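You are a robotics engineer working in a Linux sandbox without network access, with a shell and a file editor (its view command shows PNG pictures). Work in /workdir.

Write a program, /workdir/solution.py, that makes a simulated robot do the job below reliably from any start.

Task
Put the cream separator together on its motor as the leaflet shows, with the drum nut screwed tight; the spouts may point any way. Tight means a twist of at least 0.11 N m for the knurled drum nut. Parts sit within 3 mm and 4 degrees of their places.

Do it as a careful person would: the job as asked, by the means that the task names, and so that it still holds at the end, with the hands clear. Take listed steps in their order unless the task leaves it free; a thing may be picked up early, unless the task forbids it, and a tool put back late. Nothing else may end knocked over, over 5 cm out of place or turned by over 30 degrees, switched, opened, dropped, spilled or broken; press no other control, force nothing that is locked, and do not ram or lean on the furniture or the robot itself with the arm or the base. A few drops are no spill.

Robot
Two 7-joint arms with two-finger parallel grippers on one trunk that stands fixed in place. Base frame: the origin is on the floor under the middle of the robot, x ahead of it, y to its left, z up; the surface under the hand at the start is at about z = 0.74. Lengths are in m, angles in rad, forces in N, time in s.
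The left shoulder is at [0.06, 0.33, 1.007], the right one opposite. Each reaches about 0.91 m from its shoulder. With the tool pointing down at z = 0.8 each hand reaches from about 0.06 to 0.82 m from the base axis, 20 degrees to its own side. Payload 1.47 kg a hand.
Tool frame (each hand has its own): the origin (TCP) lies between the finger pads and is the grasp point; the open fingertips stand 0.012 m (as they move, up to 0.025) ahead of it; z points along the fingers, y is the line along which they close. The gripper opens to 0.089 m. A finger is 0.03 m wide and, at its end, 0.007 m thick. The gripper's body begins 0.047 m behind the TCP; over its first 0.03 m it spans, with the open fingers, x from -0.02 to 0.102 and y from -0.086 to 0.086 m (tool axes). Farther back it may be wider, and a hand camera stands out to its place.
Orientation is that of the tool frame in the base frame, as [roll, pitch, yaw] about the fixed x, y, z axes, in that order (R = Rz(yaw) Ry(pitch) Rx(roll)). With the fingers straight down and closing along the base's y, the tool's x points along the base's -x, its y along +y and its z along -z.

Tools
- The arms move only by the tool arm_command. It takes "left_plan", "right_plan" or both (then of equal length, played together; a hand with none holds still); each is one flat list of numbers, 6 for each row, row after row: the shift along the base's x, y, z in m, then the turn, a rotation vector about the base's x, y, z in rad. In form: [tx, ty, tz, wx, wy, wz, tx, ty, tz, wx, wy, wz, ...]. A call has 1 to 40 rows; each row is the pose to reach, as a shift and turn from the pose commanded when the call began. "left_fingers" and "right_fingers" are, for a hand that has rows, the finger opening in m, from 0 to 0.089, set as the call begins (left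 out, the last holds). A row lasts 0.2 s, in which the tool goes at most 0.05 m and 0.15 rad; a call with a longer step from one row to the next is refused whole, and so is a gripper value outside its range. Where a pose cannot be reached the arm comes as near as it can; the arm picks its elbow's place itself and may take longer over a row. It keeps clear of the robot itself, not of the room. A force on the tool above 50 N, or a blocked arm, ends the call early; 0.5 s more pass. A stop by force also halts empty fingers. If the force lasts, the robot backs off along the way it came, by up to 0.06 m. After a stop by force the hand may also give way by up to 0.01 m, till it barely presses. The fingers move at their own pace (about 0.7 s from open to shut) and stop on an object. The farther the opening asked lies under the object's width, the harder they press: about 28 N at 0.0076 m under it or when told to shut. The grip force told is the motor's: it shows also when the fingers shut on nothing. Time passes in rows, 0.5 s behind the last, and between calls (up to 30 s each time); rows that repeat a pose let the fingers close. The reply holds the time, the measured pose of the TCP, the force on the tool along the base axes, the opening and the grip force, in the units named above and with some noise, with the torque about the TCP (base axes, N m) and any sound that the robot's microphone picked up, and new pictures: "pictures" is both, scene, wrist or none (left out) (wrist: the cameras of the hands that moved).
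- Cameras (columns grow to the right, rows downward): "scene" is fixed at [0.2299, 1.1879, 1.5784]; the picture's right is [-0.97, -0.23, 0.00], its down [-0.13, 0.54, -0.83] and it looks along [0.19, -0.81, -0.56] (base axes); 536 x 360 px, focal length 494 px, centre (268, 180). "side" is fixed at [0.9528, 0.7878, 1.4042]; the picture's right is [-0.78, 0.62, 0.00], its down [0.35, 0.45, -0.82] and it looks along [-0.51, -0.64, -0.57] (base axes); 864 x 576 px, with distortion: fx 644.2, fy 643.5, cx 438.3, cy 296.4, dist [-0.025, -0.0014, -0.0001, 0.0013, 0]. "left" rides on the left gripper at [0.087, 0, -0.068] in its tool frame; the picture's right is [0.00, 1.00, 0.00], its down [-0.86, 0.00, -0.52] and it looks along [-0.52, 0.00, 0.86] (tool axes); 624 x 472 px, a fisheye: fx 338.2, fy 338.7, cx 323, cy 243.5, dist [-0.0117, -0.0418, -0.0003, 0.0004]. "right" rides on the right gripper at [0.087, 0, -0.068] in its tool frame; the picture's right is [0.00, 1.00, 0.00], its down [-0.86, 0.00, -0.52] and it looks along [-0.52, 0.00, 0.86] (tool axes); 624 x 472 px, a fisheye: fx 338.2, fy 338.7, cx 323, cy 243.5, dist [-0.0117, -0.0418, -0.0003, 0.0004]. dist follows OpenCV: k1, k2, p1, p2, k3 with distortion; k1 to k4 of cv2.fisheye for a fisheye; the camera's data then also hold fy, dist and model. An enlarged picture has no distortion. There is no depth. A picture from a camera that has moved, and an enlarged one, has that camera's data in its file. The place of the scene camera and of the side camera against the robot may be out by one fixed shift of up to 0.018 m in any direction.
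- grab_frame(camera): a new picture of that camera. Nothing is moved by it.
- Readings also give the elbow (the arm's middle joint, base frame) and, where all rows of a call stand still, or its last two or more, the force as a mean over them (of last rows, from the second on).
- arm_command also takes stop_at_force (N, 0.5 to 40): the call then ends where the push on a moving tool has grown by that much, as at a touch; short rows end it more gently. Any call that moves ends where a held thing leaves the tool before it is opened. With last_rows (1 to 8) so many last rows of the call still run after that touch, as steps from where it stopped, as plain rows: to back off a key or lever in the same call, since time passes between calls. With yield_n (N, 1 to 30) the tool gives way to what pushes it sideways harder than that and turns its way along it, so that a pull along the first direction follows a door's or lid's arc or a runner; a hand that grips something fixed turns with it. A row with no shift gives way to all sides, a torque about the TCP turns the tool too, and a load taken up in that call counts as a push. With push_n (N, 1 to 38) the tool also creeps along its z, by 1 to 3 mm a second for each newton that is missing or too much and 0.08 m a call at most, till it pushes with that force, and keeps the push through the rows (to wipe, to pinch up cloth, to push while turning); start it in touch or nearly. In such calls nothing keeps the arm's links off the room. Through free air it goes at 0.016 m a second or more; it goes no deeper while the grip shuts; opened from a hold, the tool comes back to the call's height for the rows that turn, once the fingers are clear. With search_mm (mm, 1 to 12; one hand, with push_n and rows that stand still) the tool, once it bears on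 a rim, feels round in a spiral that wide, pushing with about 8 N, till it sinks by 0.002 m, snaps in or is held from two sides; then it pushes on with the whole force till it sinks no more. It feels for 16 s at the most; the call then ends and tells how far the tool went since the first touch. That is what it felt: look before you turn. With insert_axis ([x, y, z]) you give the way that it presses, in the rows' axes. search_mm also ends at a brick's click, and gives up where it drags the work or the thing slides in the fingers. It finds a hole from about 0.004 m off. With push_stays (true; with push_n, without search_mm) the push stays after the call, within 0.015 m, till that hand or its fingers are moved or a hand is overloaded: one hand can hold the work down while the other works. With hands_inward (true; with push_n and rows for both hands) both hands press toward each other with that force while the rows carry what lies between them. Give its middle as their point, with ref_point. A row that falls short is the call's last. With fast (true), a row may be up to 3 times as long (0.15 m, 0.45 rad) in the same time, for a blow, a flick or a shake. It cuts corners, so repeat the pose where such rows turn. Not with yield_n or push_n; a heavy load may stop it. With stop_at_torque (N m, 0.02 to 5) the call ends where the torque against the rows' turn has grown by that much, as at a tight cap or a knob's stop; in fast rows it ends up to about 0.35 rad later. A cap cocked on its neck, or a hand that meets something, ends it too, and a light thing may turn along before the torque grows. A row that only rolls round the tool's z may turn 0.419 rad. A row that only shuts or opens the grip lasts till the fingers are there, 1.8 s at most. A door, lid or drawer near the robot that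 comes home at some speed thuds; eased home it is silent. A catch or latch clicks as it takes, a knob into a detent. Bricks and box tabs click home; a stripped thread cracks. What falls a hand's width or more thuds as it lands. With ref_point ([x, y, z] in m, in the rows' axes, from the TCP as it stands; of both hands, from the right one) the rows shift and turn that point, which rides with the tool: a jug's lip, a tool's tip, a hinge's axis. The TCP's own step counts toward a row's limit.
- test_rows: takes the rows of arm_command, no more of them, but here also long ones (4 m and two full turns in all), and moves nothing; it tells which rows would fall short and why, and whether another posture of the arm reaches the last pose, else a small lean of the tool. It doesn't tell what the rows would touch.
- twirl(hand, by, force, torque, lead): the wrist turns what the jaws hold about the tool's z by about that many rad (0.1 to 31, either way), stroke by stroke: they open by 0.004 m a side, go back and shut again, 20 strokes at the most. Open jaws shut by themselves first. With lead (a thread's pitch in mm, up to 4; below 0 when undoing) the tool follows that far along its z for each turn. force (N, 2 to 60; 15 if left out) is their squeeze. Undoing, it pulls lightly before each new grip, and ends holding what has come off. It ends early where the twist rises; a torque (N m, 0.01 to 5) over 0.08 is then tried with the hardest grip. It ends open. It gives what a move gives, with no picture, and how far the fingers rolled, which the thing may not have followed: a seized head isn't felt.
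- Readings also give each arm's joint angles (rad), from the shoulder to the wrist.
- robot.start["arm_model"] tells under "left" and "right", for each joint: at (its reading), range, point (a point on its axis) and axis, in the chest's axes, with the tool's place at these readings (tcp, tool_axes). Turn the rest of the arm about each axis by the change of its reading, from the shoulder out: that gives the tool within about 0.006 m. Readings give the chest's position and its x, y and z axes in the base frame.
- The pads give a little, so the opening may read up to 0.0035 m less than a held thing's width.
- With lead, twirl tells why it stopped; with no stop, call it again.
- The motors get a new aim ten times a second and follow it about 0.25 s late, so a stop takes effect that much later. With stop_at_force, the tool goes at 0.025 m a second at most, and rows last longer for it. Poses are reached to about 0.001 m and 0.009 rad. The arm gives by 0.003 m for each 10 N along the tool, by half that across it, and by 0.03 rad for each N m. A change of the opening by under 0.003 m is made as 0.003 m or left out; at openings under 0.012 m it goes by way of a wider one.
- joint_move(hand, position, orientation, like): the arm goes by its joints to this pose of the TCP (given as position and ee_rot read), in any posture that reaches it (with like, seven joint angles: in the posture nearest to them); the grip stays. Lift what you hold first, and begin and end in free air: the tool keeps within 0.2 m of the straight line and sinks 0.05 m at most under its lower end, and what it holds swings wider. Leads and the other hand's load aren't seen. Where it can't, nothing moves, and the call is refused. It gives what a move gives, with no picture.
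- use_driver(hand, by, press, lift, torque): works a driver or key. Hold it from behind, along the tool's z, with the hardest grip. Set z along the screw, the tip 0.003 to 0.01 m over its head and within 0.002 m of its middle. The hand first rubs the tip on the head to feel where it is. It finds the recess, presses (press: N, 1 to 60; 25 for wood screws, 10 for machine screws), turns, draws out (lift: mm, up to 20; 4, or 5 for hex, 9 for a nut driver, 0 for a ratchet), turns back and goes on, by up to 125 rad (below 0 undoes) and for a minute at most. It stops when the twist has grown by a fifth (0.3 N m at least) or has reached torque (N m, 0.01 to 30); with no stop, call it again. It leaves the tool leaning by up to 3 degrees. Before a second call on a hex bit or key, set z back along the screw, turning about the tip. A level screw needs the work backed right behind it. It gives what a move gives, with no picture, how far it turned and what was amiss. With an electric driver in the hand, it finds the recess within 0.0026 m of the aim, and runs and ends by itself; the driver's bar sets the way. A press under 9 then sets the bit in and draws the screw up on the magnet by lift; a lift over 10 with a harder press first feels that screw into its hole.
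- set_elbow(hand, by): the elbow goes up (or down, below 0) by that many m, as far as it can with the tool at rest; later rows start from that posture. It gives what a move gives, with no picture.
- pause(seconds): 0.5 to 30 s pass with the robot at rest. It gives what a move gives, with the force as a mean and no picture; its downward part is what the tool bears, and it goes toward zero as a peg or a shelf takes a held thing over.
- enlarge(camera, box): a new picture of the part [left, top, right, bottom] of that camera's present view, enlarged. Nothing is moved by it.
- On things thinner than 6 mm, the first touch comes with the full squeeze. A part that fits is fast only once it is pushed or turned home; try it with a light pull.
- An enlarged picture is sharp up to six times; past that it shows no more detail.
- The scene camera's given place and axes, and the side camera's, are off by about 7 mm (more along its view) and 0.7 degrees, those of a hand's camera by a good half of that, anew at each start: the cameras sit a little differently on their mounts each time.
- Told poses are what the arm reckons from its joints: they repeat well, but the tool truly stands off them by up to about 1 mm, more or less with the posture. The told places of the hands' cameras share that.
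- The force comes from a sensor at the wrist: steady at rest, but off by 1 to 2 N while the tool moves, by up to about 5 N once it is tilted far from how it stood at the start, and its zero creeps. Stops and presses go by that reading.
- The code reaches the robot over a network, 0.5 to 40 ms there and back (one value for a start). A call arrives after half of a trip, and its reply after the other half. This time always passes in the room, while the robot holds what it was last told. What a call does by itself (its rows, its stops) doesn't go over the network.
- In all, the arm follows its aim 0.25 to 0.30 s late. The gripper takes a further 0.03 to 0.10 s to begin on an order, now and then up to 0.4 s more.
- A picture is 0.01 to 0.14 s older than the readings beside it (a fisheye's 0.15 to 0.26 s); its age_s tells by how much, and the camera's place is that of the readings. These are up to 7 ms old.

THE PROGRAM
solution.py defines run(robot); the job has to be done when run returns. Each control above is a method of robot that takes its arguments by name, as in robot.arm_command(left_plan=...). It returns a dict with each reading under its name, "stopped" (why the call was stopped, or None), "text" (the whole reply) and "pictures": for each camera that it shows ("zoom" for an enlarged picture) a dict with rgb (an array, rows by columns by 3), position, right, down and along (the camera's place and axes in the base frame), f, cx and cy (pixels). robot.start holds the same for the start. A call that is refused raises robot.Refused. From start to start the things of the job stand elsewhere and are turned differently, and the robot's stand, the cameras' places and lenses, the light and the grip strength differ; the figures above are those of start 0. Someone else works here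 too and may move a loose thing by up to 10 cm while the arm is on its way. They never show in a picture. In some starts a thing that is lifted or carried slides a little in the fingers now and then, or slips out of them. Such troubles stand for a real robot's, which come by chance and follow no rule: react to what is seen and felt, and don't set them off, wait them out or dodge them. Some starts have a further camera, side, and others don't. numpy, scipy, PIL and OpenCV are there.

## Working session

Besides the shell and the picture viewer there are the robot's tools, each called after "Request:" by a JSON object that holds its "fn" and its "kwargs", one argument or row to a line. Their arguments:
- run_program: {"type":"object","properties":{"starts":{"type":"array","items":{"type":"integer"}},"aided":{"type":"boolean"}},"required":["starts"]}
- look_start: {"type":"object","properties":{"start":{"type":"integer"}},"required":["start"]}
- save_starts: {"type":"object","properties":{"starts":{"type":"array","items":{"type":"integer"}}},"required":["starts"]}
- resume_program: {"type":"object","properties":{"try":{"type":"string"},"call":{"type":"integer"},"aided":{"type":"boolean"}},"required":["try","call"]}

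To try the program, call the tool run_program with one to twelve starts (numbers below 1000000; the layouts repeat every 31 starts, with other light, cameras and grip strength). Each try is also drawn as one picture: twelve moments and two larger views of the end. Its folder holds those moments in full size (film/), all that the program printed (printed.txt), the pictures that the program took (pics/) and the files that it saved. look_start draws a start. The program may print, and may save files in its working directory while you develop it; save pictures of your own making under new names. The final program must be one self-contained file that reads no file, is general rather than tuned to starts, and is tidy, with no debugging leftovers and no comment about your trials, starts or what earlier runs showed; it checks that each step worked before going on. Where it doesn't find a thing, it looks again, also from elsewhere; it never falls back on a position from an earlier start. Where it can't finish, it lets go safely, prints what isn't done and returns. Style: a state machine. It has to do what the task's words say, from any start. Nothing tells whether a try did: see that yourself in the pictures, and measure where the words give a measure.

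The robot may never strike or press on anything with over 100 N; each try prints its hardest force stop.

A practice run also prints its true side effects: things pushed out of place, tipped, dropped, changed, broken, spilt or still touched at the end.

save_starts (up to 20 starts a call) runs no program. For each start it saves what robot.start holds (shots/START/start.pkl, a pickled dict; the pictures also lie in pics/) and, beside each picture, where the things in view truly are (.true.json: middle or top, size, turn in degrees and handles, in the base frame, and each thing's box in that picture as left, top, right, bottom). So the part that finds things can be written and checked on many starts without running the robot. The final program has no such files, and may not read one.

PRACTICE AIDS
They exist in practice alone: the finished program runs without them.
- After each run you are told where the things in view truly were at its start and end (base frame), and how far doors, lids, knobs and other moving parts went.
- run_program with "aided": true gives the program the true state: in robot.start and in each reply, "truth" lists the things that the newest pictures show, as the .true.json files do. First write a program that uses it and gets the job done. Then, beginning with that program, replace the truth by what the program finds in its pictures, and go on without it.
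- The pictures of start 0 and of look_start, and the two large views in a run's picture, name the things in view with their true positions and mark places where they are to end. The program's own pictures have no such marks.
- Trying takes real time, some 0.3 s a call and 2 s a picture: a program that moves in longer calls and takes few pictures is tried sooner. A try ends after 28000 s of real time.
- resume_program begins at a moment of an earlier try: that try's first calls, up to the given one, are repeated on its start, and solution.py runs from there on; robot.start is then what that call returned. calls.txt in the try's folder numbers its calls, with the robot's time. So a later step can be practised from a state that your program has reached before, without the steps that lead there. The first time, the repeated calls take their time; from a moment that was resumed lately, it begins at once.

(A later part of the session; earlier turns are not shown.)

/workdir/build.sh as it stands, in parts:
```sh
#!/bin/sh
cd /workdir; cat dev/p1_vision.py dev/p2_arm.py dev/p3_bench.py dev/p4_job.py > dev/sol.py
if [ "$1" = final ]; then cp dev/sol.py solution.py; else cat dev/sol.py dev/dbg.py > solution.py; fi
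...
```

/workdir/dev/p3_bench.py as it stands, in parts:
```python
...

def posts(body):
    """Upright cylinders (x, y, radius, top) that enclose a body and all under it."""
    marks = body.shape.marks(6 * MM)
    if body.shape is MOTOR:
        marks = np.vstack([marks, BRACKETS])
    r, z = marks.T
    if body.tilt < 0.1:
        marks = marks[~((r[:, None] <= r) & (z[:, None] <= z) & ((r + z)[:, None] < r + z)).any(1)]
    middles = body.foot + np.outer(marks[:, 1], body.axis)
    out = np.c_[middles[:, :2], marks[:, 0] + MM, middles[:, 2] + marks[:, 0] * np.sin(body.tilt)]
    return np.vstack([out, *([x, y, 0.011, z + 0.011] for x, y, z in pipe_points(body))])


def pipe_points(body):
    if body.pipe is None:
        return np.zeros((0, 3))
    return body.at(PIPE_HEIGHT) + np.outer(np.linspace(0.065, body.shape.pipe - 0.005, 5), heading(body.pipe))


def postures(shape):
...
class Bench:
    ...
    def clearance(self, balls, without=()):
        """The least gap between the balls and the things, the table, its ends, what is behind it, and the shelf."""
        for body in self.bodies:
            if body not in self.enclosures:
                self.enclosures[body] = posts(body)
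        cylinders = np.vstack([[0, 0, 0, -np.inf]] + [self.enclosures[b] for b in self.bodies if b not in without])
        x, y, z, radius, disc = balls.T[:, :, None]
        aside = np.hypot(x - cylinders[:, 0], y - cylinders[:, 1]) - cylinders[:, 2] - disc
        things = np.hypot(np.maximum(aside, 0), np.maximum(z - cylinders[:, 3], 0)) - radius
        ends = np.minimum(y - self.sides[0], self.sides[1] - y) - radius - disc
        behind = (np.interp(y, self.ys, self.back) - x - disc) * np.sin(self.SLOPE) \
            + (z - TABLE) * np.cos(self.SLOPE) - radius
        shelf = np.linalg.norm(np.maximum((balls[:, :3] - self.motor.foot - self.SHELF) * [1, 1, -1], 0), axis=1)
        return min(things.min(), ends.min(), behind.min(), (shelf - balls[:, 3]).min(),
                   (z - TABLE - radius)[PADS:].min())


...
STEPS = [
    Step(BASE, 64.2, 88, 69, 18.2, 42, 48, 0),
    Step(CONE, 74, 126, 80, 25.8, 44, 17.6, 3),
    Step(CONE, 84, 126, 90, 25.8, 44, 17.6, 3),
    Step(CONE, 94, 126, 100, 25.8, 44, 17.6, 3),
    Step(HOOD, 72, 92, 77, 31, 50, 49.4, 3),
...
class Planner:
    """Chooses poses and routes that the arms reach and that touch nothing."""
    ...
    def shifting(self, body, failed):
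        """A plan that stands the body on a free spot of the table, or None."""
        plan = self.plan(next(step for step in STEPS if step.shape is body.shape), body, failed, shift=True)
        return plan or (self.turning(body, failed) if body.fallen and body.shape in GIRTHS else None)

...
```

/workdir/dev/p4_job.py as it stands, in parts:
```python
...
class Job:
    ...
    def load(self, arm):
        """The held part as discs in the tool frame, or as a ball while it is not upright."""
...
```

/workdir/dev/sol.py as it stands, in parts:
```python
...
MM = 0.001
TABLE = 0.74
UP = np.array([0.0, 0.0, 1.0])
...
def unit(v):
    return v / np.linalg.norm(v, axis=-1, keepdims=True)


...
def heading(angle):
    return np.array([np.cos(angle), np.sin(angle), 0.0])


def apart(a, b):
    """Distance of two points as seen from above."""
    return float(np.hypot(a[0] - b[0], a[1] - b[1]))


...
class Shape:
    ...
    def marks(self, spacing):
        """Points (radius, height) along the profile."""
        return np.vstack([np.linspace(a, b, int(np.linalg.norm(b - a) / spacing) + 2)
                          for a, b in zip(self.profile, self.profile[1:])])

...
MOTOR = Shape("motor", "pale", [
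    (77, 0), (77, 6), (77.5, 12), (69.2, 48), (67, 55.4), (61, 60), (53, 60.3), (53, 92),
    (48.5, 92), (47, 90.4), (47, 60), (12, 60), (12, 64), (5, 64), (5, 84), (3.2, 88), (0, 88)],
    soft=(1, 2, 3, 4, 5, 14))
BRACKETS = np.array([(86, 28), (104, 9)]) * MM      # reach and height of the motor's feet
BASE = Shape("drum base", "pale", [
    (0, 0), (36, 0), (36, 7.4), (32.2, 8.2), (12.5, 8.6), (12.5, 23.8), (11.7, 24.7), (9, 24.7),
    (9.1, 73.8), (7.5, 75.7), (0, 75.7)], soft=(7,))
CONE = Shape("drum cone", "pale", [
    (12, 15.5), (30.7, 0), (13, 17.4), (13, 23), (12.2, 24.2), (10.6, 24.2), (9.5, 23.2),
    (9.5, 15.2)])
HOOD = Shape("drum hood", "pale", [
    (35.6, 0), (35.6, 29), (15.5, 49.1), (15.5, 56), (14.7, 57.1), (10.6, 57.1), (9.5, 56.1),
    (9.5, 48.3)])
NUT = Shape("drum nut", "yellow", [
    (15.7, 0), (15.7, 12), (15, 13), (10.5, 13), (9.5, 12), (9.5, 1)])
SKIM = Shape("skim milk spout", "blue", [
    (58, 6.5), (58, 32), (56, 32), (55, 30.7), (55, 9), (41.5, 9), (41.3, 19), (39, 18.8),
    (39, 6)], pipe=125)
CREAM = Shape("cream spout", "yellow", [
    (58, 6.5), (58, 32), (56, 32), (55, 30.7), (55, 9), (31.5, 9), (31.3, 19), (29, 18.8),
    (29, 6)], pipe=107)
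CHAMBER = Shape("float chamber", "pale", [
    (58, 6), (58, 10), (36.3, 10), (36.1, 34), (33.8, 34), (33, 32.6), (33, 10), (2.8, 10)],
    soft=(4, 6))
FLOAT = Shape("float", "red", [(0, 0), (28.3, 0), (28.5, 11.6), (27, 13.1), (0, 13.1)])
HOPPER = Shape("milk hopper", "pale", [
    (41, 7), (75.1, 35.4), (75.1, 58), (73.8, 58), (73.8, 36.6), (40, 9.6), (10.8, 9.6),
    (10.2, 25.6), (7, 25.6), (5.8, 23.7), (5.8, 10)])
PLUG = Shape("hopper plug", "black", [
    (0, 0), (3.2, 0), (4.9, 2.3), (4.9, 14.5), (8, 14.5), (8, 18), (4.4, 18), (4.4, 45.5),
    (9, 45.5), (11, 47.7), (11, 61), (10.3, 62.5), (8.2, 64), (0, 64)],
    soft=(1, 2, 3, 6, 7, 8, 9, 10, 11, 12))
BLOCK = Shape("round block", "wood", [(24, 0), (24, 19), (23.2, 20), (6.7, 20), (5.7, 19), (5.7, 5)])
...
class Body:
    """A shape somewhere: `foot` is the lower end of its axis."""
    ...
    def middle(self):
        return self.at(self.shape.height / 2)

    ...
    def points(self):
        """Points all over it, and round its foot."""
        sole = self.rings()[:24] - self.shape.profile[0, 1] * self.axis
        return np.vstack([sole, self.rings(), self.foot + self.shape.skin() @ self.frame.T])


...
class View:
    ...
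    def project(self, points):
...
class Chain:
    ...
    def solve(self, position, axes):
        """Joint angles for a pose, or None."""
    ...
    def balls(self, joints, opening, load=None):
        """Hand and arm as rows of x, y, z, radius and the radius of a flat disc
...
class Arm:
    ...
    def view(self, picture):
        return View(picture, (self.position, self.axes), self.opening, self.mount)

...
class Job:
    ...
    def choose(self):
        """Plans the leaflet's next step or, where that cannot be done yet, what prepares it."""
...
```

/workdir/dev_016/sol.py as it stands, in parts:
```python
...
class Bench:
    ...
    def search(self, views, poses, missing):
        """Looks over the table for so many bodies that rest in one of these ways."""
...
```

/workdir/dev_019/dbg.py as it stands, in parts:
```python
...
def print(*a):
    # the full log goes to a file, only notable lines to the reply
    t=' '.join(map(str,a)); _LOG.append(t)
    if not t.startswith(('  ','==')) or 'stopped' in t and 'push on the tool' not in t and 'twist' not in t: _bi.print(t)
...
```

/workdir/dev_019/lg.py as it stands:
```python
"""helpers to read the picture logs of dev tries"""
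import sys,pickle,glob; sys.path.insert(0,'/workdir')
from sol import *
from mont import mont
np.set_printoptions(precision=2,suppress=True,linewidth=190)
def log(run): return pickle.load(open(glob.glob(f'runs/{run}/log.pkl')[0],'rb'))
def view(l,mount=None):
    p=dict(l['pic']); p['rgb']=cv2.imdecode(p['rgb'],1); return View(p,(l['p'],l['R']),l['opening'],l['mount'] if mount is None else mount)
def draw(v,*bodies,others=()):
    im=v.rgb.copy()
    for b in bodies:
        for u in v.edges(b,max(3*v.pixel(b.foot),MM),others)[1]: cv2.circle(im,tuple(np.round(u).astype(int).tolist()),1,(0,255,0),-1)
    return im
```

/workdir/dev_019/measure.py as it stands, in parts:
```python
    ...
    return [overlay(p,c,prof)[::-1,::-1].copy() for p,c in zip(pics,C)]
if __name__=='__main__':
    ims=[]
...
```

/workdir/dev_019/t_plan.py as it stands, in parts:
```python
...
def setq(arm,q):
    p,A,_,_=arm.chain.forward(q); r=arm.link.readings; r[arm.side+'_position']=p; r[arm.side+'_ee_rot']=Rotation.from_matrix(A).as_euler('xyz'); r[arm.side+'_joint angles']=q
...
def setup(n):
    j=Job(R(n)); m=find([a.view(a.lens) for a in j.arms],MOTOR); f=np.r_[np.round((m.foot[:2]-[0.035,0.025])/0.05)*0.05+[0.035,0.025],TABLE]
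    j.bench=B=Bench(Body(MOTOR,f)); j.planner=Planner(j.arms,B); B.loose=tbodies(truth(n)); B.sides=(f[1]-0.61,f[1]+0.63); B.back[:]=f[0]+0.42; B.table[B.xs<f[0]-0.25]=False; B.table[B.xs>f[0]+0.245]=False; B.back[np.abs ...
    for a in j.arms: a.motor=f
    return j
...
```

```bash
cd /workdir && for r in runs/017_*; do echo "#### $r"; grep -v "^   \|^== " $r/printed.txt | cut -c1-170 | head -24; done
```

```text
#### runs/017_start1
kind A
DROPPED tilt hopper plug [741.   -1.5 808.6] tilt 47.1 sc 0.00 -> true [719. 151.] foot 731 tilt 85 yaw -179.0
carry the hopper plug has left the fingers
the drum hood has to be stood elsewhere first
choose there is no way to take the hopper plug
choose there is no way to take the hopper plug
seek: hopper plug [716.2 181.7 745.3] tilt 85.5 sc 0.76 [721. 150. 748.] true [719. 151.] foot 731 tilt 85 yaw -179.0
the hopper plug has to be stood elsewhere first
choose there is no way to take the hopper plug
choose there is no way to take the hopper plug
choose there is no way to take the hopper plug
FAILED hopper plug
DROPPED tilt drum hood [516.2 479.  797.6] tilt 59.0 sc 0.00 -> true [520. 508.] foot 740 tilt 0 yaw -58.0
carry the drum hood has left the fingers
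RECOVERED drum hood troubles 1
DROPPED tilt drum base [403.6  41.5 814.4] tilt 65.2 sc 0.00 -> true [392. -15.] foot 740 tilt 0 yaw -123.0
carry the drum base has left the fingers
RECOVERED drum base troubles 1
carry stopped in row 2 (right hand): the force on the tool passed its limit at 58 N (the readings are from after the stop); the commanded pose is now the measured one
set_down there is no room to put the float down
set_down there is no room to put the float down
set_down there is no room to put the float down
set_down there is no room to put the float down
set_down there is no room to put the float down
#### runs/017_start10
kind A
DROPPED tilt float [ 557.6 -187.9  820.7] tilt 67.4 sc 0.00 -> true [ 598. -196.] foot 740 tilt 0 yaw -7.0
carry the float has left the fingers
RECOVERED float troubles 1
DROPPED tilt drum base [765.9  79.9 822.6] tilt 55.0 sc 0.00 -> true [ 827. -109.] foot 712 tilt 112 yaw -1.0
carry the drum base has left the fingers
approach the drum base is not under the hand
seek: None None true [ 827. -109.] foot 712 tilt 112 yaw -1.0
seek: None None true [ 827. -109.] foot 712 tilt 112 yaw -1.0
seek: None None true [ 827. -109.] foot 712 tilt 112 yaw -1.0
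approach the drum base is not under the hand
seek: None None true [ 827. -109.] foot 712 tilt 112 yaw -1.0
choose the drum base was not found
approach the drum base is not under the hand
seek: None None true [ 827. -109.] foot 712 tilt 112 yaw -1.0
seek: None None true [ 827. -109.] foot 712 tilt 112 yaw -1.0
seek: None None true [ 827. -109.] foot 712 tilt 112 yaw -1.0
approach something is no longer where it was seen
approach the drum base is not under the hand
seek: drum base [660.2 355.8 798.1] tilt 127.3 sc 0.58 [676. 382. 775.] true [ 827. -109.] foot 712 tilt 112 yaw -1.0
choose the drum base has to be stood elsewhere first
FAILED drum base
DROPPED tilt drum nut [453.6 305.9 820.6] tilt 61.7 sc 0.00 -> true [456. 292.] foot 740 tilt 0 yaw 119.0
carry the drum nut has left the fingers
#### runs/017_start13
kind A
DROPPED tilt float [752.  149.7 807.5] tilt 57.3 sc 0.00 -> true [749. 140.] foot 740 tilt 0 yaw -68.0
carry the float has left the fingers
grip the float is no longer between the fingers
RECOVERED float troubles 2
DROPPED tilt drum hood [410.8 406.8 836.2] tilt 63.9 sc 0.00 -> true [423. 425.] foot 740 tilt 0 yaw 54.0
carry the drum hood has left the fingers
RECOVERED drum hood troubles 1
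DROPPED tilt hopper plug [699.6 191.6 810. ] tilt 51.6 sc 0.00 -> true [607. 320.] foot 732 tilt 85 yaw -41.0
carry the hopper plug has left the fingers
approach the hopper plug is not under the hand
seek: hopper plug [582.8 300.8 745.8] tilt 85.3 sc 0.73 [608. 320. 748.] true [607. 320.] foot 732 tilt 85 yaw -41.0
the hopper plug has to be stood elsewhere first
RECOVERED hopper plug troubles 3
DROPPED tilt drum base [454.3 168.  811.3] tilt 53.4 sc 0.00 -> true [411. 200.] foot 740 tilt 0 yaw 66.0
carry the drum base has left the fingers
RECOVERED drum base troubles 1
END t 617 cpu 211
#### runs/017_start2
kind B
grip: the drum hood is no longer between the fingers
DROPPED motor drum nut [625.   -0.1 905.2] tilt 0.0 sc 0.00 -> true [687. -14.] foot 736 tilt 143 yaw -169.0
carry: the drum nut has left the fingers
the hopper plug has to be stood elsewhere first
choose: there is no way to take the drum nut
choose: there is no way to take the drum nut
choose: there is no way to take the drum nut
choose: there is no way to take the drum nut
choose: there is no way to take the drum nut
choose: there is no way to take the drum nut
choose: there is no way to take the drum nut
choose: there is no way to take the drum nut
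choose: there is no way to take the drum nut
Not done: drum nut, skim milk spout, cream spout, float chamber, float, milk hopper, hopper plug
END t 640 cpu 237
#### runs/017_start3
kind B
grip: stopped in row 3 (left hand): the held thing left the tool; the commanded pose is now the measured one
DROPPED near drum cone [501.8 151.3 905.5] tilt 0.1 sc 0.00 -> true [442. 355.] foot 740 tilt 0 yaw 18.0
carry: the drum cone has left the fingers
survey: stopped (right hand): the arm was blocked (forearm on something outside); the commanded pose is now the measured one
survey: stopped (right hand): the arm was blocked (forearm on something outside); the commanded pose is now the measured one
survey: stopped (right hand): the arm was blocked (forearm on something outside); the commanded pose is now the measured one
survey: stopped (right hand): the arm was blocked (forearm on something outside); the commanded pose is now the measured one
survey: stopped (right hand): the arm was blocked (forearm on something outside); the commanded pose is now the measured one
survey: stopped (right hand): the arm was blocked (forearm on something outside); the commanded pose is now the measured one
survey: stopped (right hand): the arm was blocked (forearm on something outside); the commanded pose is now the measured one
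survey: stopped (right hand): the arm was blocked (forearm on something outside); the commanded pose is now the measured one
survey: stopped (right hand): the arm was blocked (forearm on something outside); the commanded pose is now the measured one
survey: stopped (right hand): the arm was blocked (forearm on something outside); the commanded pose is now the measured one
Not done: drum cone, drum cone, drum cone, drum hood, drum nut, skim milk spout, cream spout, float chamber, float, milk hopper, hopper plug
END t 1047 cpu 679
#### runs/017_start4
kind A
DROPPED tilt drum cone [398.6  -7.4 844.7] tilt 56.9 sc 0.00 -> true [384.  15.] foot 740 tilt 0 yaw 103.0
carry the drum cone has left the fingers
RECOVERED drum cone troubles 1
DROPPED tilt drum hood [767.8 194.1 816.4] tilt 62.7 sc 0.00 -> true [755. 203.] foot 740 tilt 0 yaw -130.0
carry the drum hood has left the fingers
RECOVERED drum hood troubles 1
DROPPED tilt drum base [506.2 258.4 781.4] tilt 58.0 sc 0.00 -> true [485. 247.] foot 740 tilt 0 yaw -167.0
carry the drum base has left the fingers
RECOVERED drum base troubles 1
DROPPED tilt drum nut [318.7 377.8 860.7] tilt 80.9 sc 0.00 -> 
carry the drum nut has left the fingers
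approach the drum nut is not under the hand
seek: drum nut [ 290.4 -110.9  778.3] tilt 72.2 sc 0.56 [ 291. -117.  780.] 
the drum nut has to be stood elsewhere first
approach the drum nut is not under the hand
seek: drum nut [ 298.7 -108.1  777.9] tilt 68.5 sc 0.56 [ 300. -114.  780.] 
the drum nut has to be stood elsewhere first
approach the drum nut is not under the hand
seek: drum nut [ 293.8 -119.   783.2] tilt 106.6 sc 0.55 [ 293. -113.  781.] 
the drum nut has to be stood elsewhere first
approach the drum nut is not under the hand
FAILED drum nut
END t 670 cpu 259
#### runs/017_start5
kind B
DROPPED motor drum cone [643.   -7.5 904.9] tilt 0.1 sc 0.00 -> true [758. -34.] foot 725 tilt 127 yaw -146.0
carry: the drum cone has left the fingers
approach: the drum cone is not under the hand
the drum hood has to be stood elsewhere first
approach: something is no longer where it was seen
the drum hood has to be stood elsewhere first
the drum hood has to be stood elsewhere first
the drum hood has to be stood elsewhere first
the drum hood has to be stood elsewhere first
the drum hood has to be stood elsewhere first
the drum hood has to be stood elsewhere first
the drum hood has to be stood elsewhere first
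choose: the drum hood has to be stood elsewhere first
Not done: drum cone, drum hood, drum nut, skim milk spout, cream spout, float chamber, float, milk hopper, hopper plug
END t 611 cpu 223
#### runs/017_start6
kind A
DROPPED tilt float [727.4 133.7 819.3] tilt 62.0 sc 0.00 -> true [766. 131.] foot 740 tilt 0 yaw 161.0
carry the float has left the fingers
RECOVERED float troubles 1
DROPPED tilt hopper plug [672.6   2.6 793.5] tilt 52.8 sc 0.00 -> true [ 730. -136.] foot 731 tilt 85 yaw -156.0
carry the hopper plug has left the fingers
seek: hopper plug [ 740.1 -165.2  744. ] tilt 83.6 sc 0.73 [ 730. -135.  748.] true [ 730. -136.] foot 731 tilt 85 yaw -156.0
the milk hopper has to be stood elsewhere first
the milk hopper has to be stood elsewhere first
the milk hopper has to be stood elsewhere first
the milk hopper has to be stood elsewhere first
the milk hopper has to be stood elsewhere first
the milk hopper has to be stood elsewhere first
choose the milk hopper has to be stood elsewhere first
FAILED hopper plug
DROPPED tilt drum cone [472.1  13.6 841.6] tilt 57.1 sc 0.00 -> true [467.  42.] foot 740 tilt 2 yaw -88.0
carry the drum cone has left the fingers
RECOVERED drum cone troubles 1
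DROPPED tilt drum hood [579.9 103.  804.3] tilt 66.5 sc 0.00 -> true [598. 220.] foot 716 tilt 127 yaw 172.0
carry the drum hood has left the fingers
seek: drum hood [579.8 232.7 784.8] tilt 126.5 sc 0.72 [598. 219. 768.] true [598. 220.] foot 716 tilt 127 yaw 172.0
the drum hood has to be stood elsewhere first
RECOVERED drum hood troubles 2
END t 809 cpu 266
#### runs/017_start7
kind B
carry: stopped (left hand): the held thing left the tool; the commanded pose is now the measured one
grip: stopped in row 4 (left hand): the held thing left the tool; the commanded pose is now the measured one
DROPPED near drum nut [510.1 105.9 905.3] tilt 0.1 sc 0.00 -> true [470.  83.] foot 740 tilt 0 yaw -21.0
carry: the drum nut has left the fingers
carry: stopped (right hand): the held thing left the tool; the commanded pose is now the measured one
DROPPED near hopper plug [515.   91.2 989.1] tilt 0.2 sc 0.00 -> true [438.  45.] foot 733 tilt 85 yaw -66.0
carry: the hopper plug has left the fingers
approach: the hopper plug is not under the hand
seek: None None true [438.  45.] foot 733 tilt 85 yaw -66.0
seek: None None true [438.  45.] foot 733 tilt 85 yaw -66.0
seek: hopper plug [411.6  32.4 744.9] tilt 83.2 sc 0.65 [440.  46. 749.] true [438.  45.] foot 733 tilt 85 yaw -66.0
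the hopper plug has to be stood elsewhere first
seek: hopper plug [417.4 328.  745.6] tilt 84.5 sc 0.78 [430. 357. 749.] true [429. 355.] foot 733 tilt 85 yaw -26.0
the hopper plug has to be stood elsewhere first
END t 1163 cpu 238
#### runs/017_start8
kind A
END t 8 cpu 1
Traceback (most recent call last):
  File "solution.py", line 2060, in run
  File "solution.py", line 1978, in g
  File "solution.py", line 1997, in g
  File "solution.py", line 1640, in calibrate
  File "solution.py", line 1519, in park
  File "solution.py", line 1493, in travel
  File "solution.py", line 805, in jump
  File "solution.py", line 818, in swing
<run_path>.Trouble: stopped (right hand): the arm was blocked (forearm on something outside); the commanded pose is now the measured one
```

```bash
cd /tmp && python3 -c "import mujoco; print(mujoco.__version__)"; pip list 2>/dev/null | head -60
```

```text
3.10.0
```

```bash
cd /workdir && cat > dev/drops.py <<'EOF'
"""my own rough physics model, from the measured profiles: where do parts come to rest when they fall near the stack?"""
import sys,pickle; sys.path.insert(0,'/workdir')
import mujoco; from sol import *
ring=lambda a,b,lo,hi:[(a,lo),(b,lo),(b,hi),(a,hi)]
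PIECES={MOTOR:[[(0,0),(77,0),(77.5,12),(67,55),(61,60),(0,60)],ring(47,53,60,92),ring(0,12,60,64),ring(0,5,64,88)],
 BASE:[ring(5.6,36,0,8),ring(5.6,12.5,8,24.7),ring(0,9,24.7,75.7)],
 CONE:[[(29,0),(30.7,0),(13,17.4),(12,15.5)],ring(9.5,13,15.2,24.2)],
 HOOD:[ring(33,35.6,0,29),[(33,28),(35.6,29),(15.5,49.1),(13.5,47.5)],ring(9.5,15.5,48,57)],
 NUT:[ring(9.5,15.7,0,13)],
 SKIM:[ring(39,58,6,9),ring(55,58,9,32),ring(39,41.4,9,19),ring(43.5,46,0,6)],
 CREAM:[ring(29,58,6,9),ring(55,58,9,32),ring(29,31.4,9,19),ring(51.5,54,0,6)],
 CHAMBER:[ring(0,58,6,10),ring(33,36.2,10,34),ring(51.5,54,0,6)],
 FLOAT:[ring(0,28.4,0,13)],
 HOPPER:[ring(5.8,41,6,9.6),[(40,7),(41.5,7),(75.1,35.4),(73.8,36.6),(40,9.6)],ring(73.5,75.1,35.4,58),ring(5.8,10.5,9.6,25.6),ring(29.5,32,0,6)],
 PLUG:[ring(0,4.9,0,45.5),ring(0,8,14.5,18),ring(0,11,45.5,64)]}
def geoms(sh,tag,assets):
    out=[]
    for i,poly in enumerate(PIECES[sh]):
        poly=np.array(poly,float)*MM; solid=poly[:,0].min()==0; n=1 if solid else 16
        A=np.linspace(0,2*np.pi,24,endpoint=False) if solid else np.array([-1,1])*np.pi/16
        nm=f'{sh.name.replace(" ","")}{i}'
        assets[nm]='<mesh name="%s" vertex="%s"/>'%(nm,' '.join('%g %g %g'%(r*np.cos(a),r*np.sin(a),z) for r,z in poly for a in A))
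        out+=['<geom type="mesh" mesh="%s" euler="0 0 %g"/>'%(nm,k*360/n) for k in range(n)]
    if sh.pipe: out.append('<geom type="capsule" size="0.007" fromto="0.06 0 0.017 %g 0 0.017" density="400"/>'%(sh.pipe-0.007))
    if sh is MOTOR:
        for a in (60,180,-60): out.append('<geom type="box" size="0.014 0.012 0.002" pos="%g %g 0.002" euler="0 0 %g"/><geom type="box" size="0.003 0.012 0.014" pos="%g %g 0.014" euler="0 0 %g"/>'%(*0.09*heading(np.radians(a))[:2],a,*0.08*heading(np.radians(a))[:2],a))
    return ''.join(out)
def model(k,pipes):
    assets={}; st=STEPS[k]
    w='<body>%s</body>'%geoms(MOTOR,'m',assets)+''.join('<body pos="0 0 %g" euler="0 0 %g">%s</body>'%(s.home,np.degrees(pipes[i%2]),geoms(s.shape,i,assets)) for i,s in enumerate(STEPS[:k]))
    w+='<body name="p"><freejoint/>%s</body>'%geoms(st.shape,'p',assets)
    return mujoco.MjModel.from_xml_string('<mujoco><option timestep="0.001" cone="elliptic" integrator="implicitfast"/><default><geom friction="0.5 0.005 0.0002" condim="6" solref="0.006 1" density="1500"/></default><asset>%s</asset><worldbody><geom type="plane" size="1 1 1"/>%s</worldbody></mujoco>'%(''.join(assets.values()),w))
if __name__=='__main__':
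  rng=np.random.default_rng(0); out=[]
  for k,st in enumerate(STEPS):
    pipes=rng.uniform(0,7,2); m=model(k,pipes); d=mujoco.MjData(m); top=max([MOTOR.height]+[s.home+s.shape.height for s in STEPS[:k]]); cls={}
    for rep in range(40):
        mujoco.mj_resetData(m,d); r=rng.uniform(0,0.15); a=rng.uniform(0,7); yaw=rng.uniform(0,7)
        d.qpos[:3]=r*heading(a)+(top+0.02+st.aside/6+rng.uniform(0,0.015))*UP; d.qpos[3:]=[np.cos(yaw/2),0,0,np.sin(yaw/2)]; d.qvel[:3]=-heading(a)*min(0.2,2.5*r)*rng.uniform(0.5,1); d.qvel[3:]=rng.normal(0,0.5,3)
        for i in range(40):
            mujoco.mj_step(m,d,100)
            if i>5 and np.abs(d.qvel).max()<0.01: break
        R=Rotation.from_quat(d.qpos[[4,5,6,3]]).as_matrix(); b=Body(st.shape,d.qpos[:3].copy(),R[:,2],pipe=np.arctan2(R[1,0],R[0,0]) if st.shape.pipe else None)
        low=b.points()[:,2].min(); off=np.hypot(*b.middle[:2])
        c=('seated' if off<0.006 and b.tilt<0.06 and b.foot[2]<st.meets+0.002 else 'lodged%s'%('+' if b.tilt<0.8 else '-')) if low>0.02 else 'table%s'%('+' if b.tilt<0.06 else '/' if b.tilt<0.8 else '-')+('near' if off<0.11+st.shape.radius else '')
        cls[c]=cls.get(c,0)+1; out.append((k,pipes,r,b.foot,b.axis,b.pipe,c))
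    print(st.shape.name,dict(sorted(cls.items())),flush=True)
  pickle.dump(out,open('dev/drops.pkl','wb'))
EOF
time OMP_NUM_THREADS=1 python3 dev/drops.py
```

```text
drum base {'lodged+': 8, 'lodged-': 1, 'seated': 1, 'table+near': 9, 'table-': 18, 'table/near': 3}
drum cone {'lodged+': 2, 'lodged-': 11, 'table+': 4, 'table+near': 6, 'table-': 10, 'table-near': 4, 'table/near': 3}
drum cone {'lodged+': 1, 'lodged-': 8, 'seated': 1, 'table+': 1, 'table+near': 8, 'table-': 11, 'table-near': 8, 'table/near': 2}
drum cone {'lodged+': 1, 'lodged-': 8, 'seated': 2, 'table+': 2, 'table+near': 3, 'table-': 9, 'table-near': 9, 'table/near': 6}
drum hood {'lodged+': 8, 'lodged-': 4, 'seated': 2, 'table+': 2, 'table+near': 6, 'table-': 15, 'table-near': 2, 'table/near': 1}
drum nut {'lodged+': 3, 'lodged-': 4, 'seated': 1, 'table+': 8, 'table+near': 11, 'table-': 5, 'table-near': 7, 'table/near': 1}
skim milk spout {'lodged+': 12, 'lodged-': 1, 'seated': 3, 'table-': 14, 'table-near': 6, 'table/near': 4}
cream spout {'lodged+': 13, 'seated': 2, 'table+': 1, 'table+near': 4, 'table-': 12, 'table-near': 5, 'table/near': 3}
float chamber {'lodged+': 15, 'table+': 3, 'table+near': 2, 'table-': 6, 'table-near': 12, 'table/near': 2}
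float {'lodged+': 11, 'lodged-': 2, 'seated': 1, 'table+': 5, 'table+near': 3, 'table-': 8, 'table-near': 9, 'table/near': 1}
milk hopper {'lodged+': 6, 'seated': 2, 'table-': 13, 'table-near': 13, 'table/near': 6}
hopper plug {'lodged+': 7, 'lodged-': 16, 'seated': 1, 'table-': 11, 'table-near': 4, 'table/near': 1}
real	0m17.426s
user	0m17.378s
sys	0m0.044s
```

```bash
cd /workdir && cat > dev/t_slips.py <<'EOF'
import sys,re,glob,pickle,numpy as np
for run in sorted(sum((glob.glob(f'runs/{r}*') for r in sys.argv[1:]),[])):
    try: txt=open(run+'/full.txt').read()
    except Exception: txt=open(run+'/printed.txt').read()
    calls=[l.split() for l in open(run+'/calls.txt') if l.split()[0].isdigit()]
    for m in re.finditer(r'\[(\d+) (\w+) stopped: (.*?)the held thing left',txt):
        n=int(m[1]); L=pickle.load(open(run+'/log.pkl','rb'))
        before=[l for l in L if l['n']<n and l['state'][0]=='grip'][-1]; nm=before['state'][1]; after=[l for l in L if l['n']>n and l.get('truth')]
        full={'drum nut':'knurled drum nut'}.get(nm,nm); t0=min([t for t in before['truth'] if t['name']==full],key=lambda t:np.linalg.norm(t['centre']-before['p']))
        mot=np.array(re.search(r'left \[.*?\] \[(.*?)\]',txt)[1].split(),float)/1e3
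        old=[np.array(t['centre']) for l in L if l['n']<n and l['n']>n-25 for t in l.get('truth') or [] if t['name']==full and t['centre']!=t0['centre']]
        ts=[t for l in after[:5] for t in l['truth'] if t['name']==full and all(np.linalg.norm(o-t['centre'])>0.004 for o in old)] or [t0]
        t1=ts[0]; T=lambda k:float(calls[k-1][1])
        print(run[5:],nm,m[2],m[3][8:18],'calls after grip',[c[3][:5] for c in calls[before['n']:n]],'t %.1f'%(T(n)-T(before['n']+1)),'from r %.0f moved %.0f to r %.0f z %.0f tilt %s'%(np.hypot(*(t0['centre']-mot)[:2])*1e3,np.hypot(*(np.array(t1['centre'])-t0['centre'])[:2])*1e3,np.hypot(*(t1['centre']-mot)[:2])*1e3,t1['centre'][2]*1e3,t1['tilt']))
EOF
python3 dev/t_slips.py 012 013 014 016 017 020 2>&1 | tail -30
```

```text
013_start7 milk hopper arm_command in row 5 ( calls after grip ['arm_c', 'arm_c'] t 1.2 from r 332 moved 1 to r 331 z 769 tilt 0
014_start37 milk hopper arm_command in row 5 ( calls after grip ['arm_c', 'arm_c'] t 1.6 from r 411 moved 0 to r 411 z 769 tilt 0
014_start39 skim milk spout arm_command in row 5 ( calls after grip ['arm_c', 'arm_c'] t 1.6 from r 332 moved 2 to r 330 z 756 tilt 0
014_start42 milk hopper joint_move (right han calls after grip ['arm_c', 'arm_c', 'joint'] t 3.0 from r 407 moved 3 to r 408 z 769 tilt 0
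016_start46 drum cone arm_command in row 4 ( calls after grip ['arm_c', 'arm_c'] t 1.2 from r 176 moved 1 to r 176 z 752 tilt 0
016_start48 drum hood arm_command in row 3 ( calls after grip ['arm_c', 'arm_c'] t 1.2 from r 115 moved 30 to r 145 z 768 tilt 0
016_start49 milk hopper arm_command in row 4 ( calls after grip ['arm_c', 'arm_c'] t 1.4 from r 333 moved 1 to r 332 z 769 tilt 0
016_start51 drum nut joint_move (right han calls after grip ['arm_c', 'arm_c', 'joint', 'joint'] t 4.1 from r 133 moved 102 to r 37 z 844 tilt 56
017_start3 drum base arm_command in row 3 ( calls after grip ['arm_c', 'arm_c'] t 1.2 from r 242 moved 2 to r 240 z 778 tilt 0
017_start7 drum base joint_move (left hand calls after grip ['arm_c', 'arm_c', 'joint'] t 2.5 from r 168 moved 23 to r 166 z 778 tilt 0
017_start7 drum nut arm_command in row 4 ( calls after grip ['arm_c', 'arm_c'] t 1.2 from r 187 moved 2 to r 186 z 746 tilt 0
017_start7 milk hopper joint_move (right han calls after grip ['arm_c', 'arm_c', 'joint'] t 3.0 from r 332 moved 5 to r 336 z 769 tilt 0
020_start65 drum base arm_command in row 3 ( calls after grip ['arm_c', 'arm_c'] t 1.2 from r 242 moved 1 to r 242 z 778 tilt 0
020_start65 drum hood joint_move (left hand calls after grip ['arm_c', 'arm_c', 'joint'] t 2.7 from r 160 moved 28 to r 188 z 768 tilt 0
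020_start78 float chamber arm_command in row 4 ( calls after grip ['arm_c', 'arm_c'] t 1.7 from r 480 moved 2 to r 482 z 757 tilt 0
020_start87 drum hood joint_move (left hand calls after grip ['arm_c', 'arm_c', 'joint', 'joint'] t 3.8 from r 186 moved 188 to r 2 z 860 tilt 12
020_start89 milk hopper arm_command in row 5 ( calls after grip ['arm_c', 'arm_c'] t 1.6 from r 404 moved 2 to r 404 z 769 tilt 0
```

```bash
cd /workdir && cat > dev/t_drops.py <<'EOF'
"""for the resting poses of drops.pkl: is there a plan?"""
import sys; sys.path.insert(0,'/workdir/dev')
from t_plan import *
import sol,pickle,collections; sol.print=lambda *a:None
D=pickle.load(open('dev/drops.pkl','rb')); half=int(sys.argv[1]); R=collections.defaultdict(lambda:[0,0]); J={}
def case(i):
    k,pipes,r,foot,axis,pipe,c=D[i]; n=(0,12,21,28)[i%4]
    if n not in J: J[n]=setup(n)
    j=J[n]; B=j.bench; f=B.motor.foot; B.stack=[B.motor]+[Body(s.shape,f+s.home*UP,pipe=pipes[m%2] if s.shape.pipe else None) for m,s in enumerate(STEPS[:k])]
    b=Body(STEPS[k].shape,f+foot,axis,pipe=pipe); B.loose=[b]; B.enclosures={}; j.steps=STEPS[k:]; j.troubles=3; j.failed=[]; j.sought=b
    for a in j.arms: setq(a,a.chain.solve(*a.parking))
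    return j,b,c
if __name__=='__main__':
  for i in range(half,len(D),2):
    if D[i][0] in (2,3) or D[i][6]=='seated' or np.hypot(*D[i][3][:2])>0.2: continue
    j,b,c=case(i)
    try: j.choose(); ok=1
    except Trouble: ok=0
    R[b.shape.name,c][0]+=ok; R[b.shape.name,c][1]+=1
  pickle.dump(dict(R),open(f'/tmp/drops{half}.pkl','wb'))
EOF
cat > dev/t_drops.sh <<'EOF'
export OMP_NUM_THREADS=1; python3 dev/t_drops.py 0 & python3 dev/t_drops.py 1; wait
python3 - <<'E'
import pickle,collections,numpy as np
R=collections.defaultdict(lambda:np.zeros(2,int))
for h in(0,1):
    for k,v in pickle.load(open(f'/tmp/drops{h}.pkl','rb')).items(): R[k]+=v
for n in dict.fromkeys(k[0] for k in R): print('%-16s'%n,'  '.join('%s %d/%d'%(k[1],*R[k]) for k in sorted(R) if k[0]==n))
print(sum(R.values()))
E
EOF
time sh dev/t_drops.sh
```

```text
drum base        lodged+ 8/8  lodged- 0/1  table+near 9/9  table- 16/16  table/near 3/3
drum cone        lodged+ 2/2  lodged- 11/11  table+near 6/6  table- 10/10  table-near 2/4  table/near 3/3
drum hood        lodged+ 8/8  lodged- 4/4  table+near 6/6  table- 7/7  table-near 1/2  table/near 1/1
drum nut         lodged+ 3/3  lodged- 4/4  table+ 8/8  table+near 10/11  table- 0/4  table-near 0/7  table/near 1/1
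skim milk spout  lodged+ 12/12  lodged- 0/1  table- 0/10  table-near 0/6  table/near 4/4
cream spout      lodged+ 13/13  table+near 4/4  table- 0/10  table-near 0/5  table/near 3/3
float chamber    lodged+ 15/15  table+near 2/2  table- 0/6  table-near 0/12  table/near 2/2
float            lodged+ 10/11  lodged- 2/2  table+ 5/5  table+near 3/3  table- 1/7  table-near 2/9  table/near 1/1
milk hopper      lodged+ 6/6  table- 0/1  table-near 0/13  table/near 6/6
hopper plug      lodged+ 0/7  lodged- 0/16  table- 6/7  table-near 1/4  table/near 0/1
[221 343]
real	3m30.477s
user	6m15.779s
sys	0m0.252s
```

```bash
cd /workdir && python3 - <<'EOF'
p='dev/p3_bench.py'; s=open(p).read()
old=s[s.index("def posts(body):"):s.index("def pipe_points(body):")]
new='''def posts(body):
    """Upright tubes (x, y, inner radius, outer radius, top) that enclose a body and all under it."""
    outer, z = body.shape.marks(6 * MM).T
    inner = 0 * outer
    if body.tilt < 0.06:
        radii = np.arange(0.5 * MM, body.shape.radius, MM)
        roof = np.maximum(body.shape.roof(radii), 0)
        firsts = np.flatnonzero(np.diff(roof // (5 * MM), prepend=-1))
        inner, outer, z = radii[firsts], np.maximum.reduceat(radii, firsts), np.maximum.reduceat(roof, firsts)
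    x, y, z = (body.foot + np.outer(z, body.axis)).T
    tubes = [*np.c_[x, y, inner - MM, outer + 1.5 * MM, z + outer * np.sin(body.tilt)]]
    tubes += [[x, y, 0, 0.011, z + 0.011] for x, y, z in pipe_points(body)]
    if body.shape is MOTOR:
        tubes += [[*(body.foot + far * heading(bearing))[:2], 0, radius, TABLE + top]
                  for bearing in np.radians([0, 60, 180, -60]) for far, radius, top in BRACKET]
    return np.array(tubes)


'''
s=s.replace(old,new)
old=s[s.index("        cylinders = np.vstack([[0, 0, 0, -np.inf]]"):s.index("        ends = np.minimum")]
new='''        tubes = np.vstack([[0, 0, 0, 0, -np.inf]] + [self.enclosures[b] for b in self.bodies if b not in without]).T
        x, y, z, radius, disc = balls.T[:, :, None]
        far = np.hypot(x - tubes[0], y - tubes[1])
        aside = np.maximum(tubes[2] - far, far - tubes[3]) - disc
        things = np.hypot(np.maximum(aside, 0), np.maximum(z - tubes[4], 0)) - radius
'''
s=s.replace(old,new)
open(p,'w').write(s)
p='dev/p1_vision.py'; s=open(p).read()
s=s.replace("BRACKETS = np.array([(86, 28), (104, 9)]) * MM      # reach and height of the motor's feet","# Posts (distance from the axis, radius, height) that enclose one of its three feet, or the start of its cord.\nBRACKET = np.array([(72, 17, 28), (90, 19, 9)]) * MM")
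open(p,'w').write(s)
EOF
./build.sh; cat > /tmp/a.py <<'EOF'
import sys; sys.path.insert(0,'/workdir')
from sol import *
np.set_printoptions(precision=1,suppress=True,linewidth=200)
for sh in (MOTOR,BASE,CONE,HOOD,NUT,SKIM,CHAMBER,FLOAT,HOPPER,PLUG,BLOCK):
    t=posts(Body(sh,[0,0,TABLE])); print(sh.name,len(t),' '.join('%.0f-%.0f:%.0f'%(a*1e3,b*1e3,(c-TABLE)*1e3) for a,b,c in t[:,2:]))
EOF
python3 /tmp/a.py; cat > /tmp/b.py <<'EOF'
import sys; sys.path.insert(0,'/workdir/dev')
from lg import *
ims=[]
for run in ('020_start65','020_start74','020_start81','020_start90'):
    L=log(run); txt=open(f'runs/{run}/full.txt').read(); import re
    m=np.array(re.search(r'left \[.*?\] \[(.*?)\]',txt)[1].split(),float)/1e3; mount=np.array(re.search(r'left \[(.*?)\] \[',txt)[1].split(),float)/1e3
    ls=[l for l in L if l['state'][0]=='calibrate' and l['hand']=='left']
    for l in (ls[0],ls[3]):
        v=view(l,mount); im=v.rgb.copy()
        for x,y,_,r,top in posts(Body(MOTOR,m))[-8:]:
            for z in (TABLE,top):
                u=v.project(np.array([[x,y,z]])+[r*heading(a) for a in np.linspace(0,6.3,30)]); cv2.polylines(im,[u.astype(np.int32)],False,(0,255,0),1)
        ims.append(cv2.resize(im,(480,480)))
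cv2.imwrite('pics/feet.png',np.vstack([np.hstack(ims[:4]),np.hstack(ims[4:])])[:,:,::-1])
EOF
python3 /tmp/b.py
```

```text
Traceback (most recent call last):
  File "/tmp/a.py", line 2, in <module>
    from sol import *
ModuleNotFoundError: No module named 'sol'
```

View /workdir/pics/feet.png

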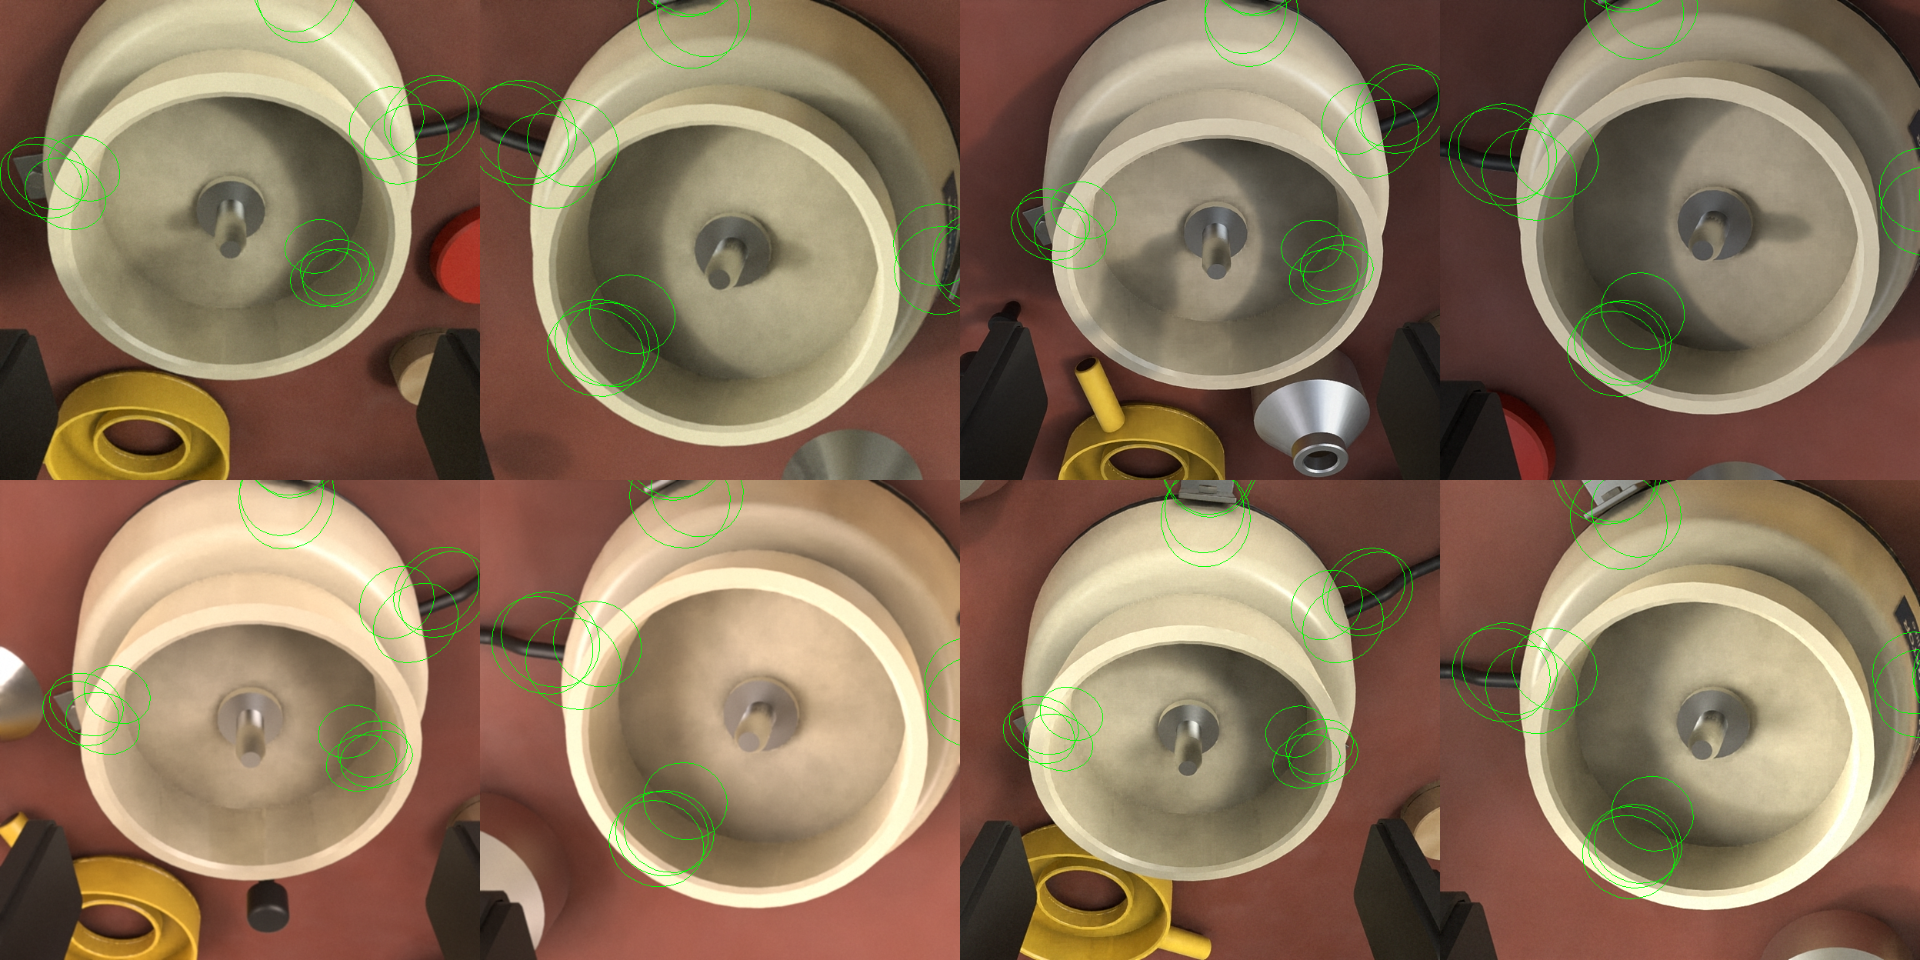

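```bash
cd /workdir && sed -i "s#sys.path.insert(0,'/workdir')#sys.path.insert(0,'/workdir/dev')#" /tmp/a.py && python3 /tmp/a.py; time sh dev/t_drops.sh
```

```text
motor 23 -0-6:88 4-7:84 6-14:64 12-48:60 46-55:92 54-62:60 60-69:60 68-70:52 68-71:48 70-72:44 70-74:40 72-75:31 74-76:27 74-77:23 76-78:18 0-17:28 0-19:9 0-17:28 0-19:9 0-17:28 0-19:9 0-17:28 0-19:9
drum base 4 -0-9:76 8-11:75 10-14:25 12-37:9
drum cone 6 -0-10:0 8-15:24 14-17:16 16-22:14 20-27:9 26-32:5
drum hood 7 -0-10:0 8-17:57 16-21:48 20-26:45 24-31:40 30-36:34 34-37:29
drum nut 2 -0-10:0 8-17:13
skim milk spout 4 -0-40:0 38-43:19 42-56:9 54-59:32
float chamber 4 -0-3:0 2-34:10 32-38:34 36-59:10
float 1 -0-29:13
milk hopper 11 -0-6:0 4-7:24 6-12:26 10-41:10 40-47:14 46-54:20 52-60:24 58-66:29 64-72:34 70-74:36 72-76:58
hopper plug 1 -0-12:64
round block 3 -0-6:0 4-7:19 6-25:20
drum base        lodged+ 8/8  lodged- 0/1  table+near 9/9  table- 16/16  table/near 3/3
drum cone        lodged+ 2/2  lodged- 11/11  table+near 6/6  table- 10/10  table-near 2/4  table/near 3/3
drum hood        lodged+ 8/8  lodged- 4/4  table+near 6/6  table- 7/7  table-near 1/2  table/near 1/1
drum nut         lodged+ 3/3  lodged- 4/4  table+ 8/8  table+near 11/11  table- 0/4  table-near 1/7  table/near 1/1
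skim milk spout  lodged+ 12/12  lodged- 0/1  table- 0/10  table-near 0/6  table/near 4/4
cream spout      lodged+ 13/13  table+near 4/4  table- 0/10  table-near 0/5  table/near 3/3
float chamber    lodged+ 15/15  table+near 2/2  table- 0/6  table-near 0/12  table/near 2/2
float            lodged+ 10/11  lodged- 2/2  table+ 5/5  table+near 3/3  table- 1/7  table-near 2/9  table/near 1/1
milk hopper      lodged+ 6/6  table- 0/1  table-near 0/13  table/near 6/6
hopper plug      lodged+ 7/7  lodged- 2/16  table- 6/7  table-near 1/4  table/near 0/1
[232 343]
real	3m32.462s
user	6m14.231s
sys	0m0.193s
```

```bash
cd /workdir && cat > /tmp/c.py <<'EOF'
import sys; sys.path.insert(0,'/workdir/dev'); sys.argv=['x','0']
from t_drops import *
np.set_printoptions(precision=2,suppress=True,linewidth=200)
for i in range(len(D)):
    k=D[i][0]
    if k not in (1,4,5,9,11) or D[i][6] not in('lodged-','table-near','table/near','table-') or np.hypot(*D[i][3][:2])>0.2: continue
    j,b,c=case(i)
    if k in(5,9) and b.tilt>3: continue
    if j.planner.shifting(b,[]): continue
    f=j.bench.motor.foot; o=[]
    for room in (0,-2,-4,-7):
        p=Planner(j.arms,j.bench,room*MM).shifting(b,[]); o.append('%d:%s'%(room,'%.1f'%p.lean if p else '-'))
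        if p: break
    out=unit((b.middle-f)*[1,1,0])
    print(b.shape.name,c,'r %.0f z %.0f tilt %.0f axis out %.2f'%(apart(b.middle,f)*1e3,(b.middle[2]-TABLE)*1e3,np.degrees(b.tilt),b.axis@out),o,flush=True)
EOF
OMP_NUM_THREADS=1 python3 /tmp/c.py
```

```text
drum cone table-near r 118 z 17 tilt 126 axis out -0.01 ['0:-', '-2:-', '-4:-', '-7:-']
drum cone table-near r 125 z 17 tilt 127 axis out 0.34 ['0:-', '-2:-', '-4:-', '-7:-0.3']
drum hood table-near r 120 z 28 tilt 180 axis out 0.00 ['0:-', '-2:-', '-4:-0.3']
drum nut table-near r 108 z 15 tilt 90 axis out 0.89 ['0:0.1']
float table- r 139 z 28 tilt 90 axis out 0.61 ['0:-', '-2:-', '-4:-', '-7:-']
hopper plug lodged- r 17 z 185 tilt 85 axis out 0.27 ['0:-', '-2:-', '-4:-', '-7:-0.3']
hopper plug lodged- r 30 z 190 tilt 97 axis out -0.64 ['0:-', '-2:-', '-4:-', '-7:-0.5']
hopper plug lodged- r 29 z 191 tilt 70 axis out 0.79 ['0:-', '-2:-', '-4:0.3']
hopper plug table- r 154 z 10 tilt 85 axis out 0.99 ['0:0.0']
hopper plug lodged- r 51 z 207 tilt 138 axis out -0.66 ['0:-', '-2:-', '-4:-1.0']
hopper plug table/near r 86 z 36 tilt 22 axis out -0.37 ['0:-', '-2:-', '-4:-0.5']
hopper plug lodged- r 21 z 185 tilt 85 axis out -0.14 ['0:-', '-2:-', '-4:-', '-7:-0.3']
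hopper plug lodged- r 28 z 189 tilt 95 axis out -0.63 ['0:-', '-2:-', '-4:-', '-7:-0.5']
hopper plug lodged- r 40 z 194 tilt 105 axis out -0.70 ['0:-', '-2:-', '-4:-', '-7:-0.6']
hopper plug lodged- r 40 z 197 tilt 57 axis out 0.84 ['0:0.2']
hopper plug lodged- r 28 z 200 tilt 84 axis out 0.96 ['0:0.2']
hopper plug lodged- r 22 z 186 tilt 88 axis out -0.34 ['0:-', '-2:-', '-4:-', '-7:-0.3']
hopper plug lodged- r 40 z 197 tilt 58 axis out 0.85 ['0:0.2']
hopper plug lodged- r 27 z 187 tilt 91 axis out -0.26 ['0:-', '-2:-', '-4:-', '-7:-0.4']
hopper plug lodged- r 40 z 197 tilt 57 axis out 0.83 ['0:0.2']
hopper plug lodged- r 39 z 196 tilt 59 axis out 0.84 ['0:-', '-2:0.2']
hopper plug table-near r 103 z 10 tilt 85 axis out 0.03 ['0:-', '-2:-', '-4:1.1']
hopper plug table-near r 103 z 10 tilt 85 axis out 0.64 ['0:-', '-2:-', '-4:-', '-7:-']
hopper plug table-near r 97 z 12 tilt 91 axis out 0.05 ['0:-', '-2:-', '-4:-', '-7:-']
```

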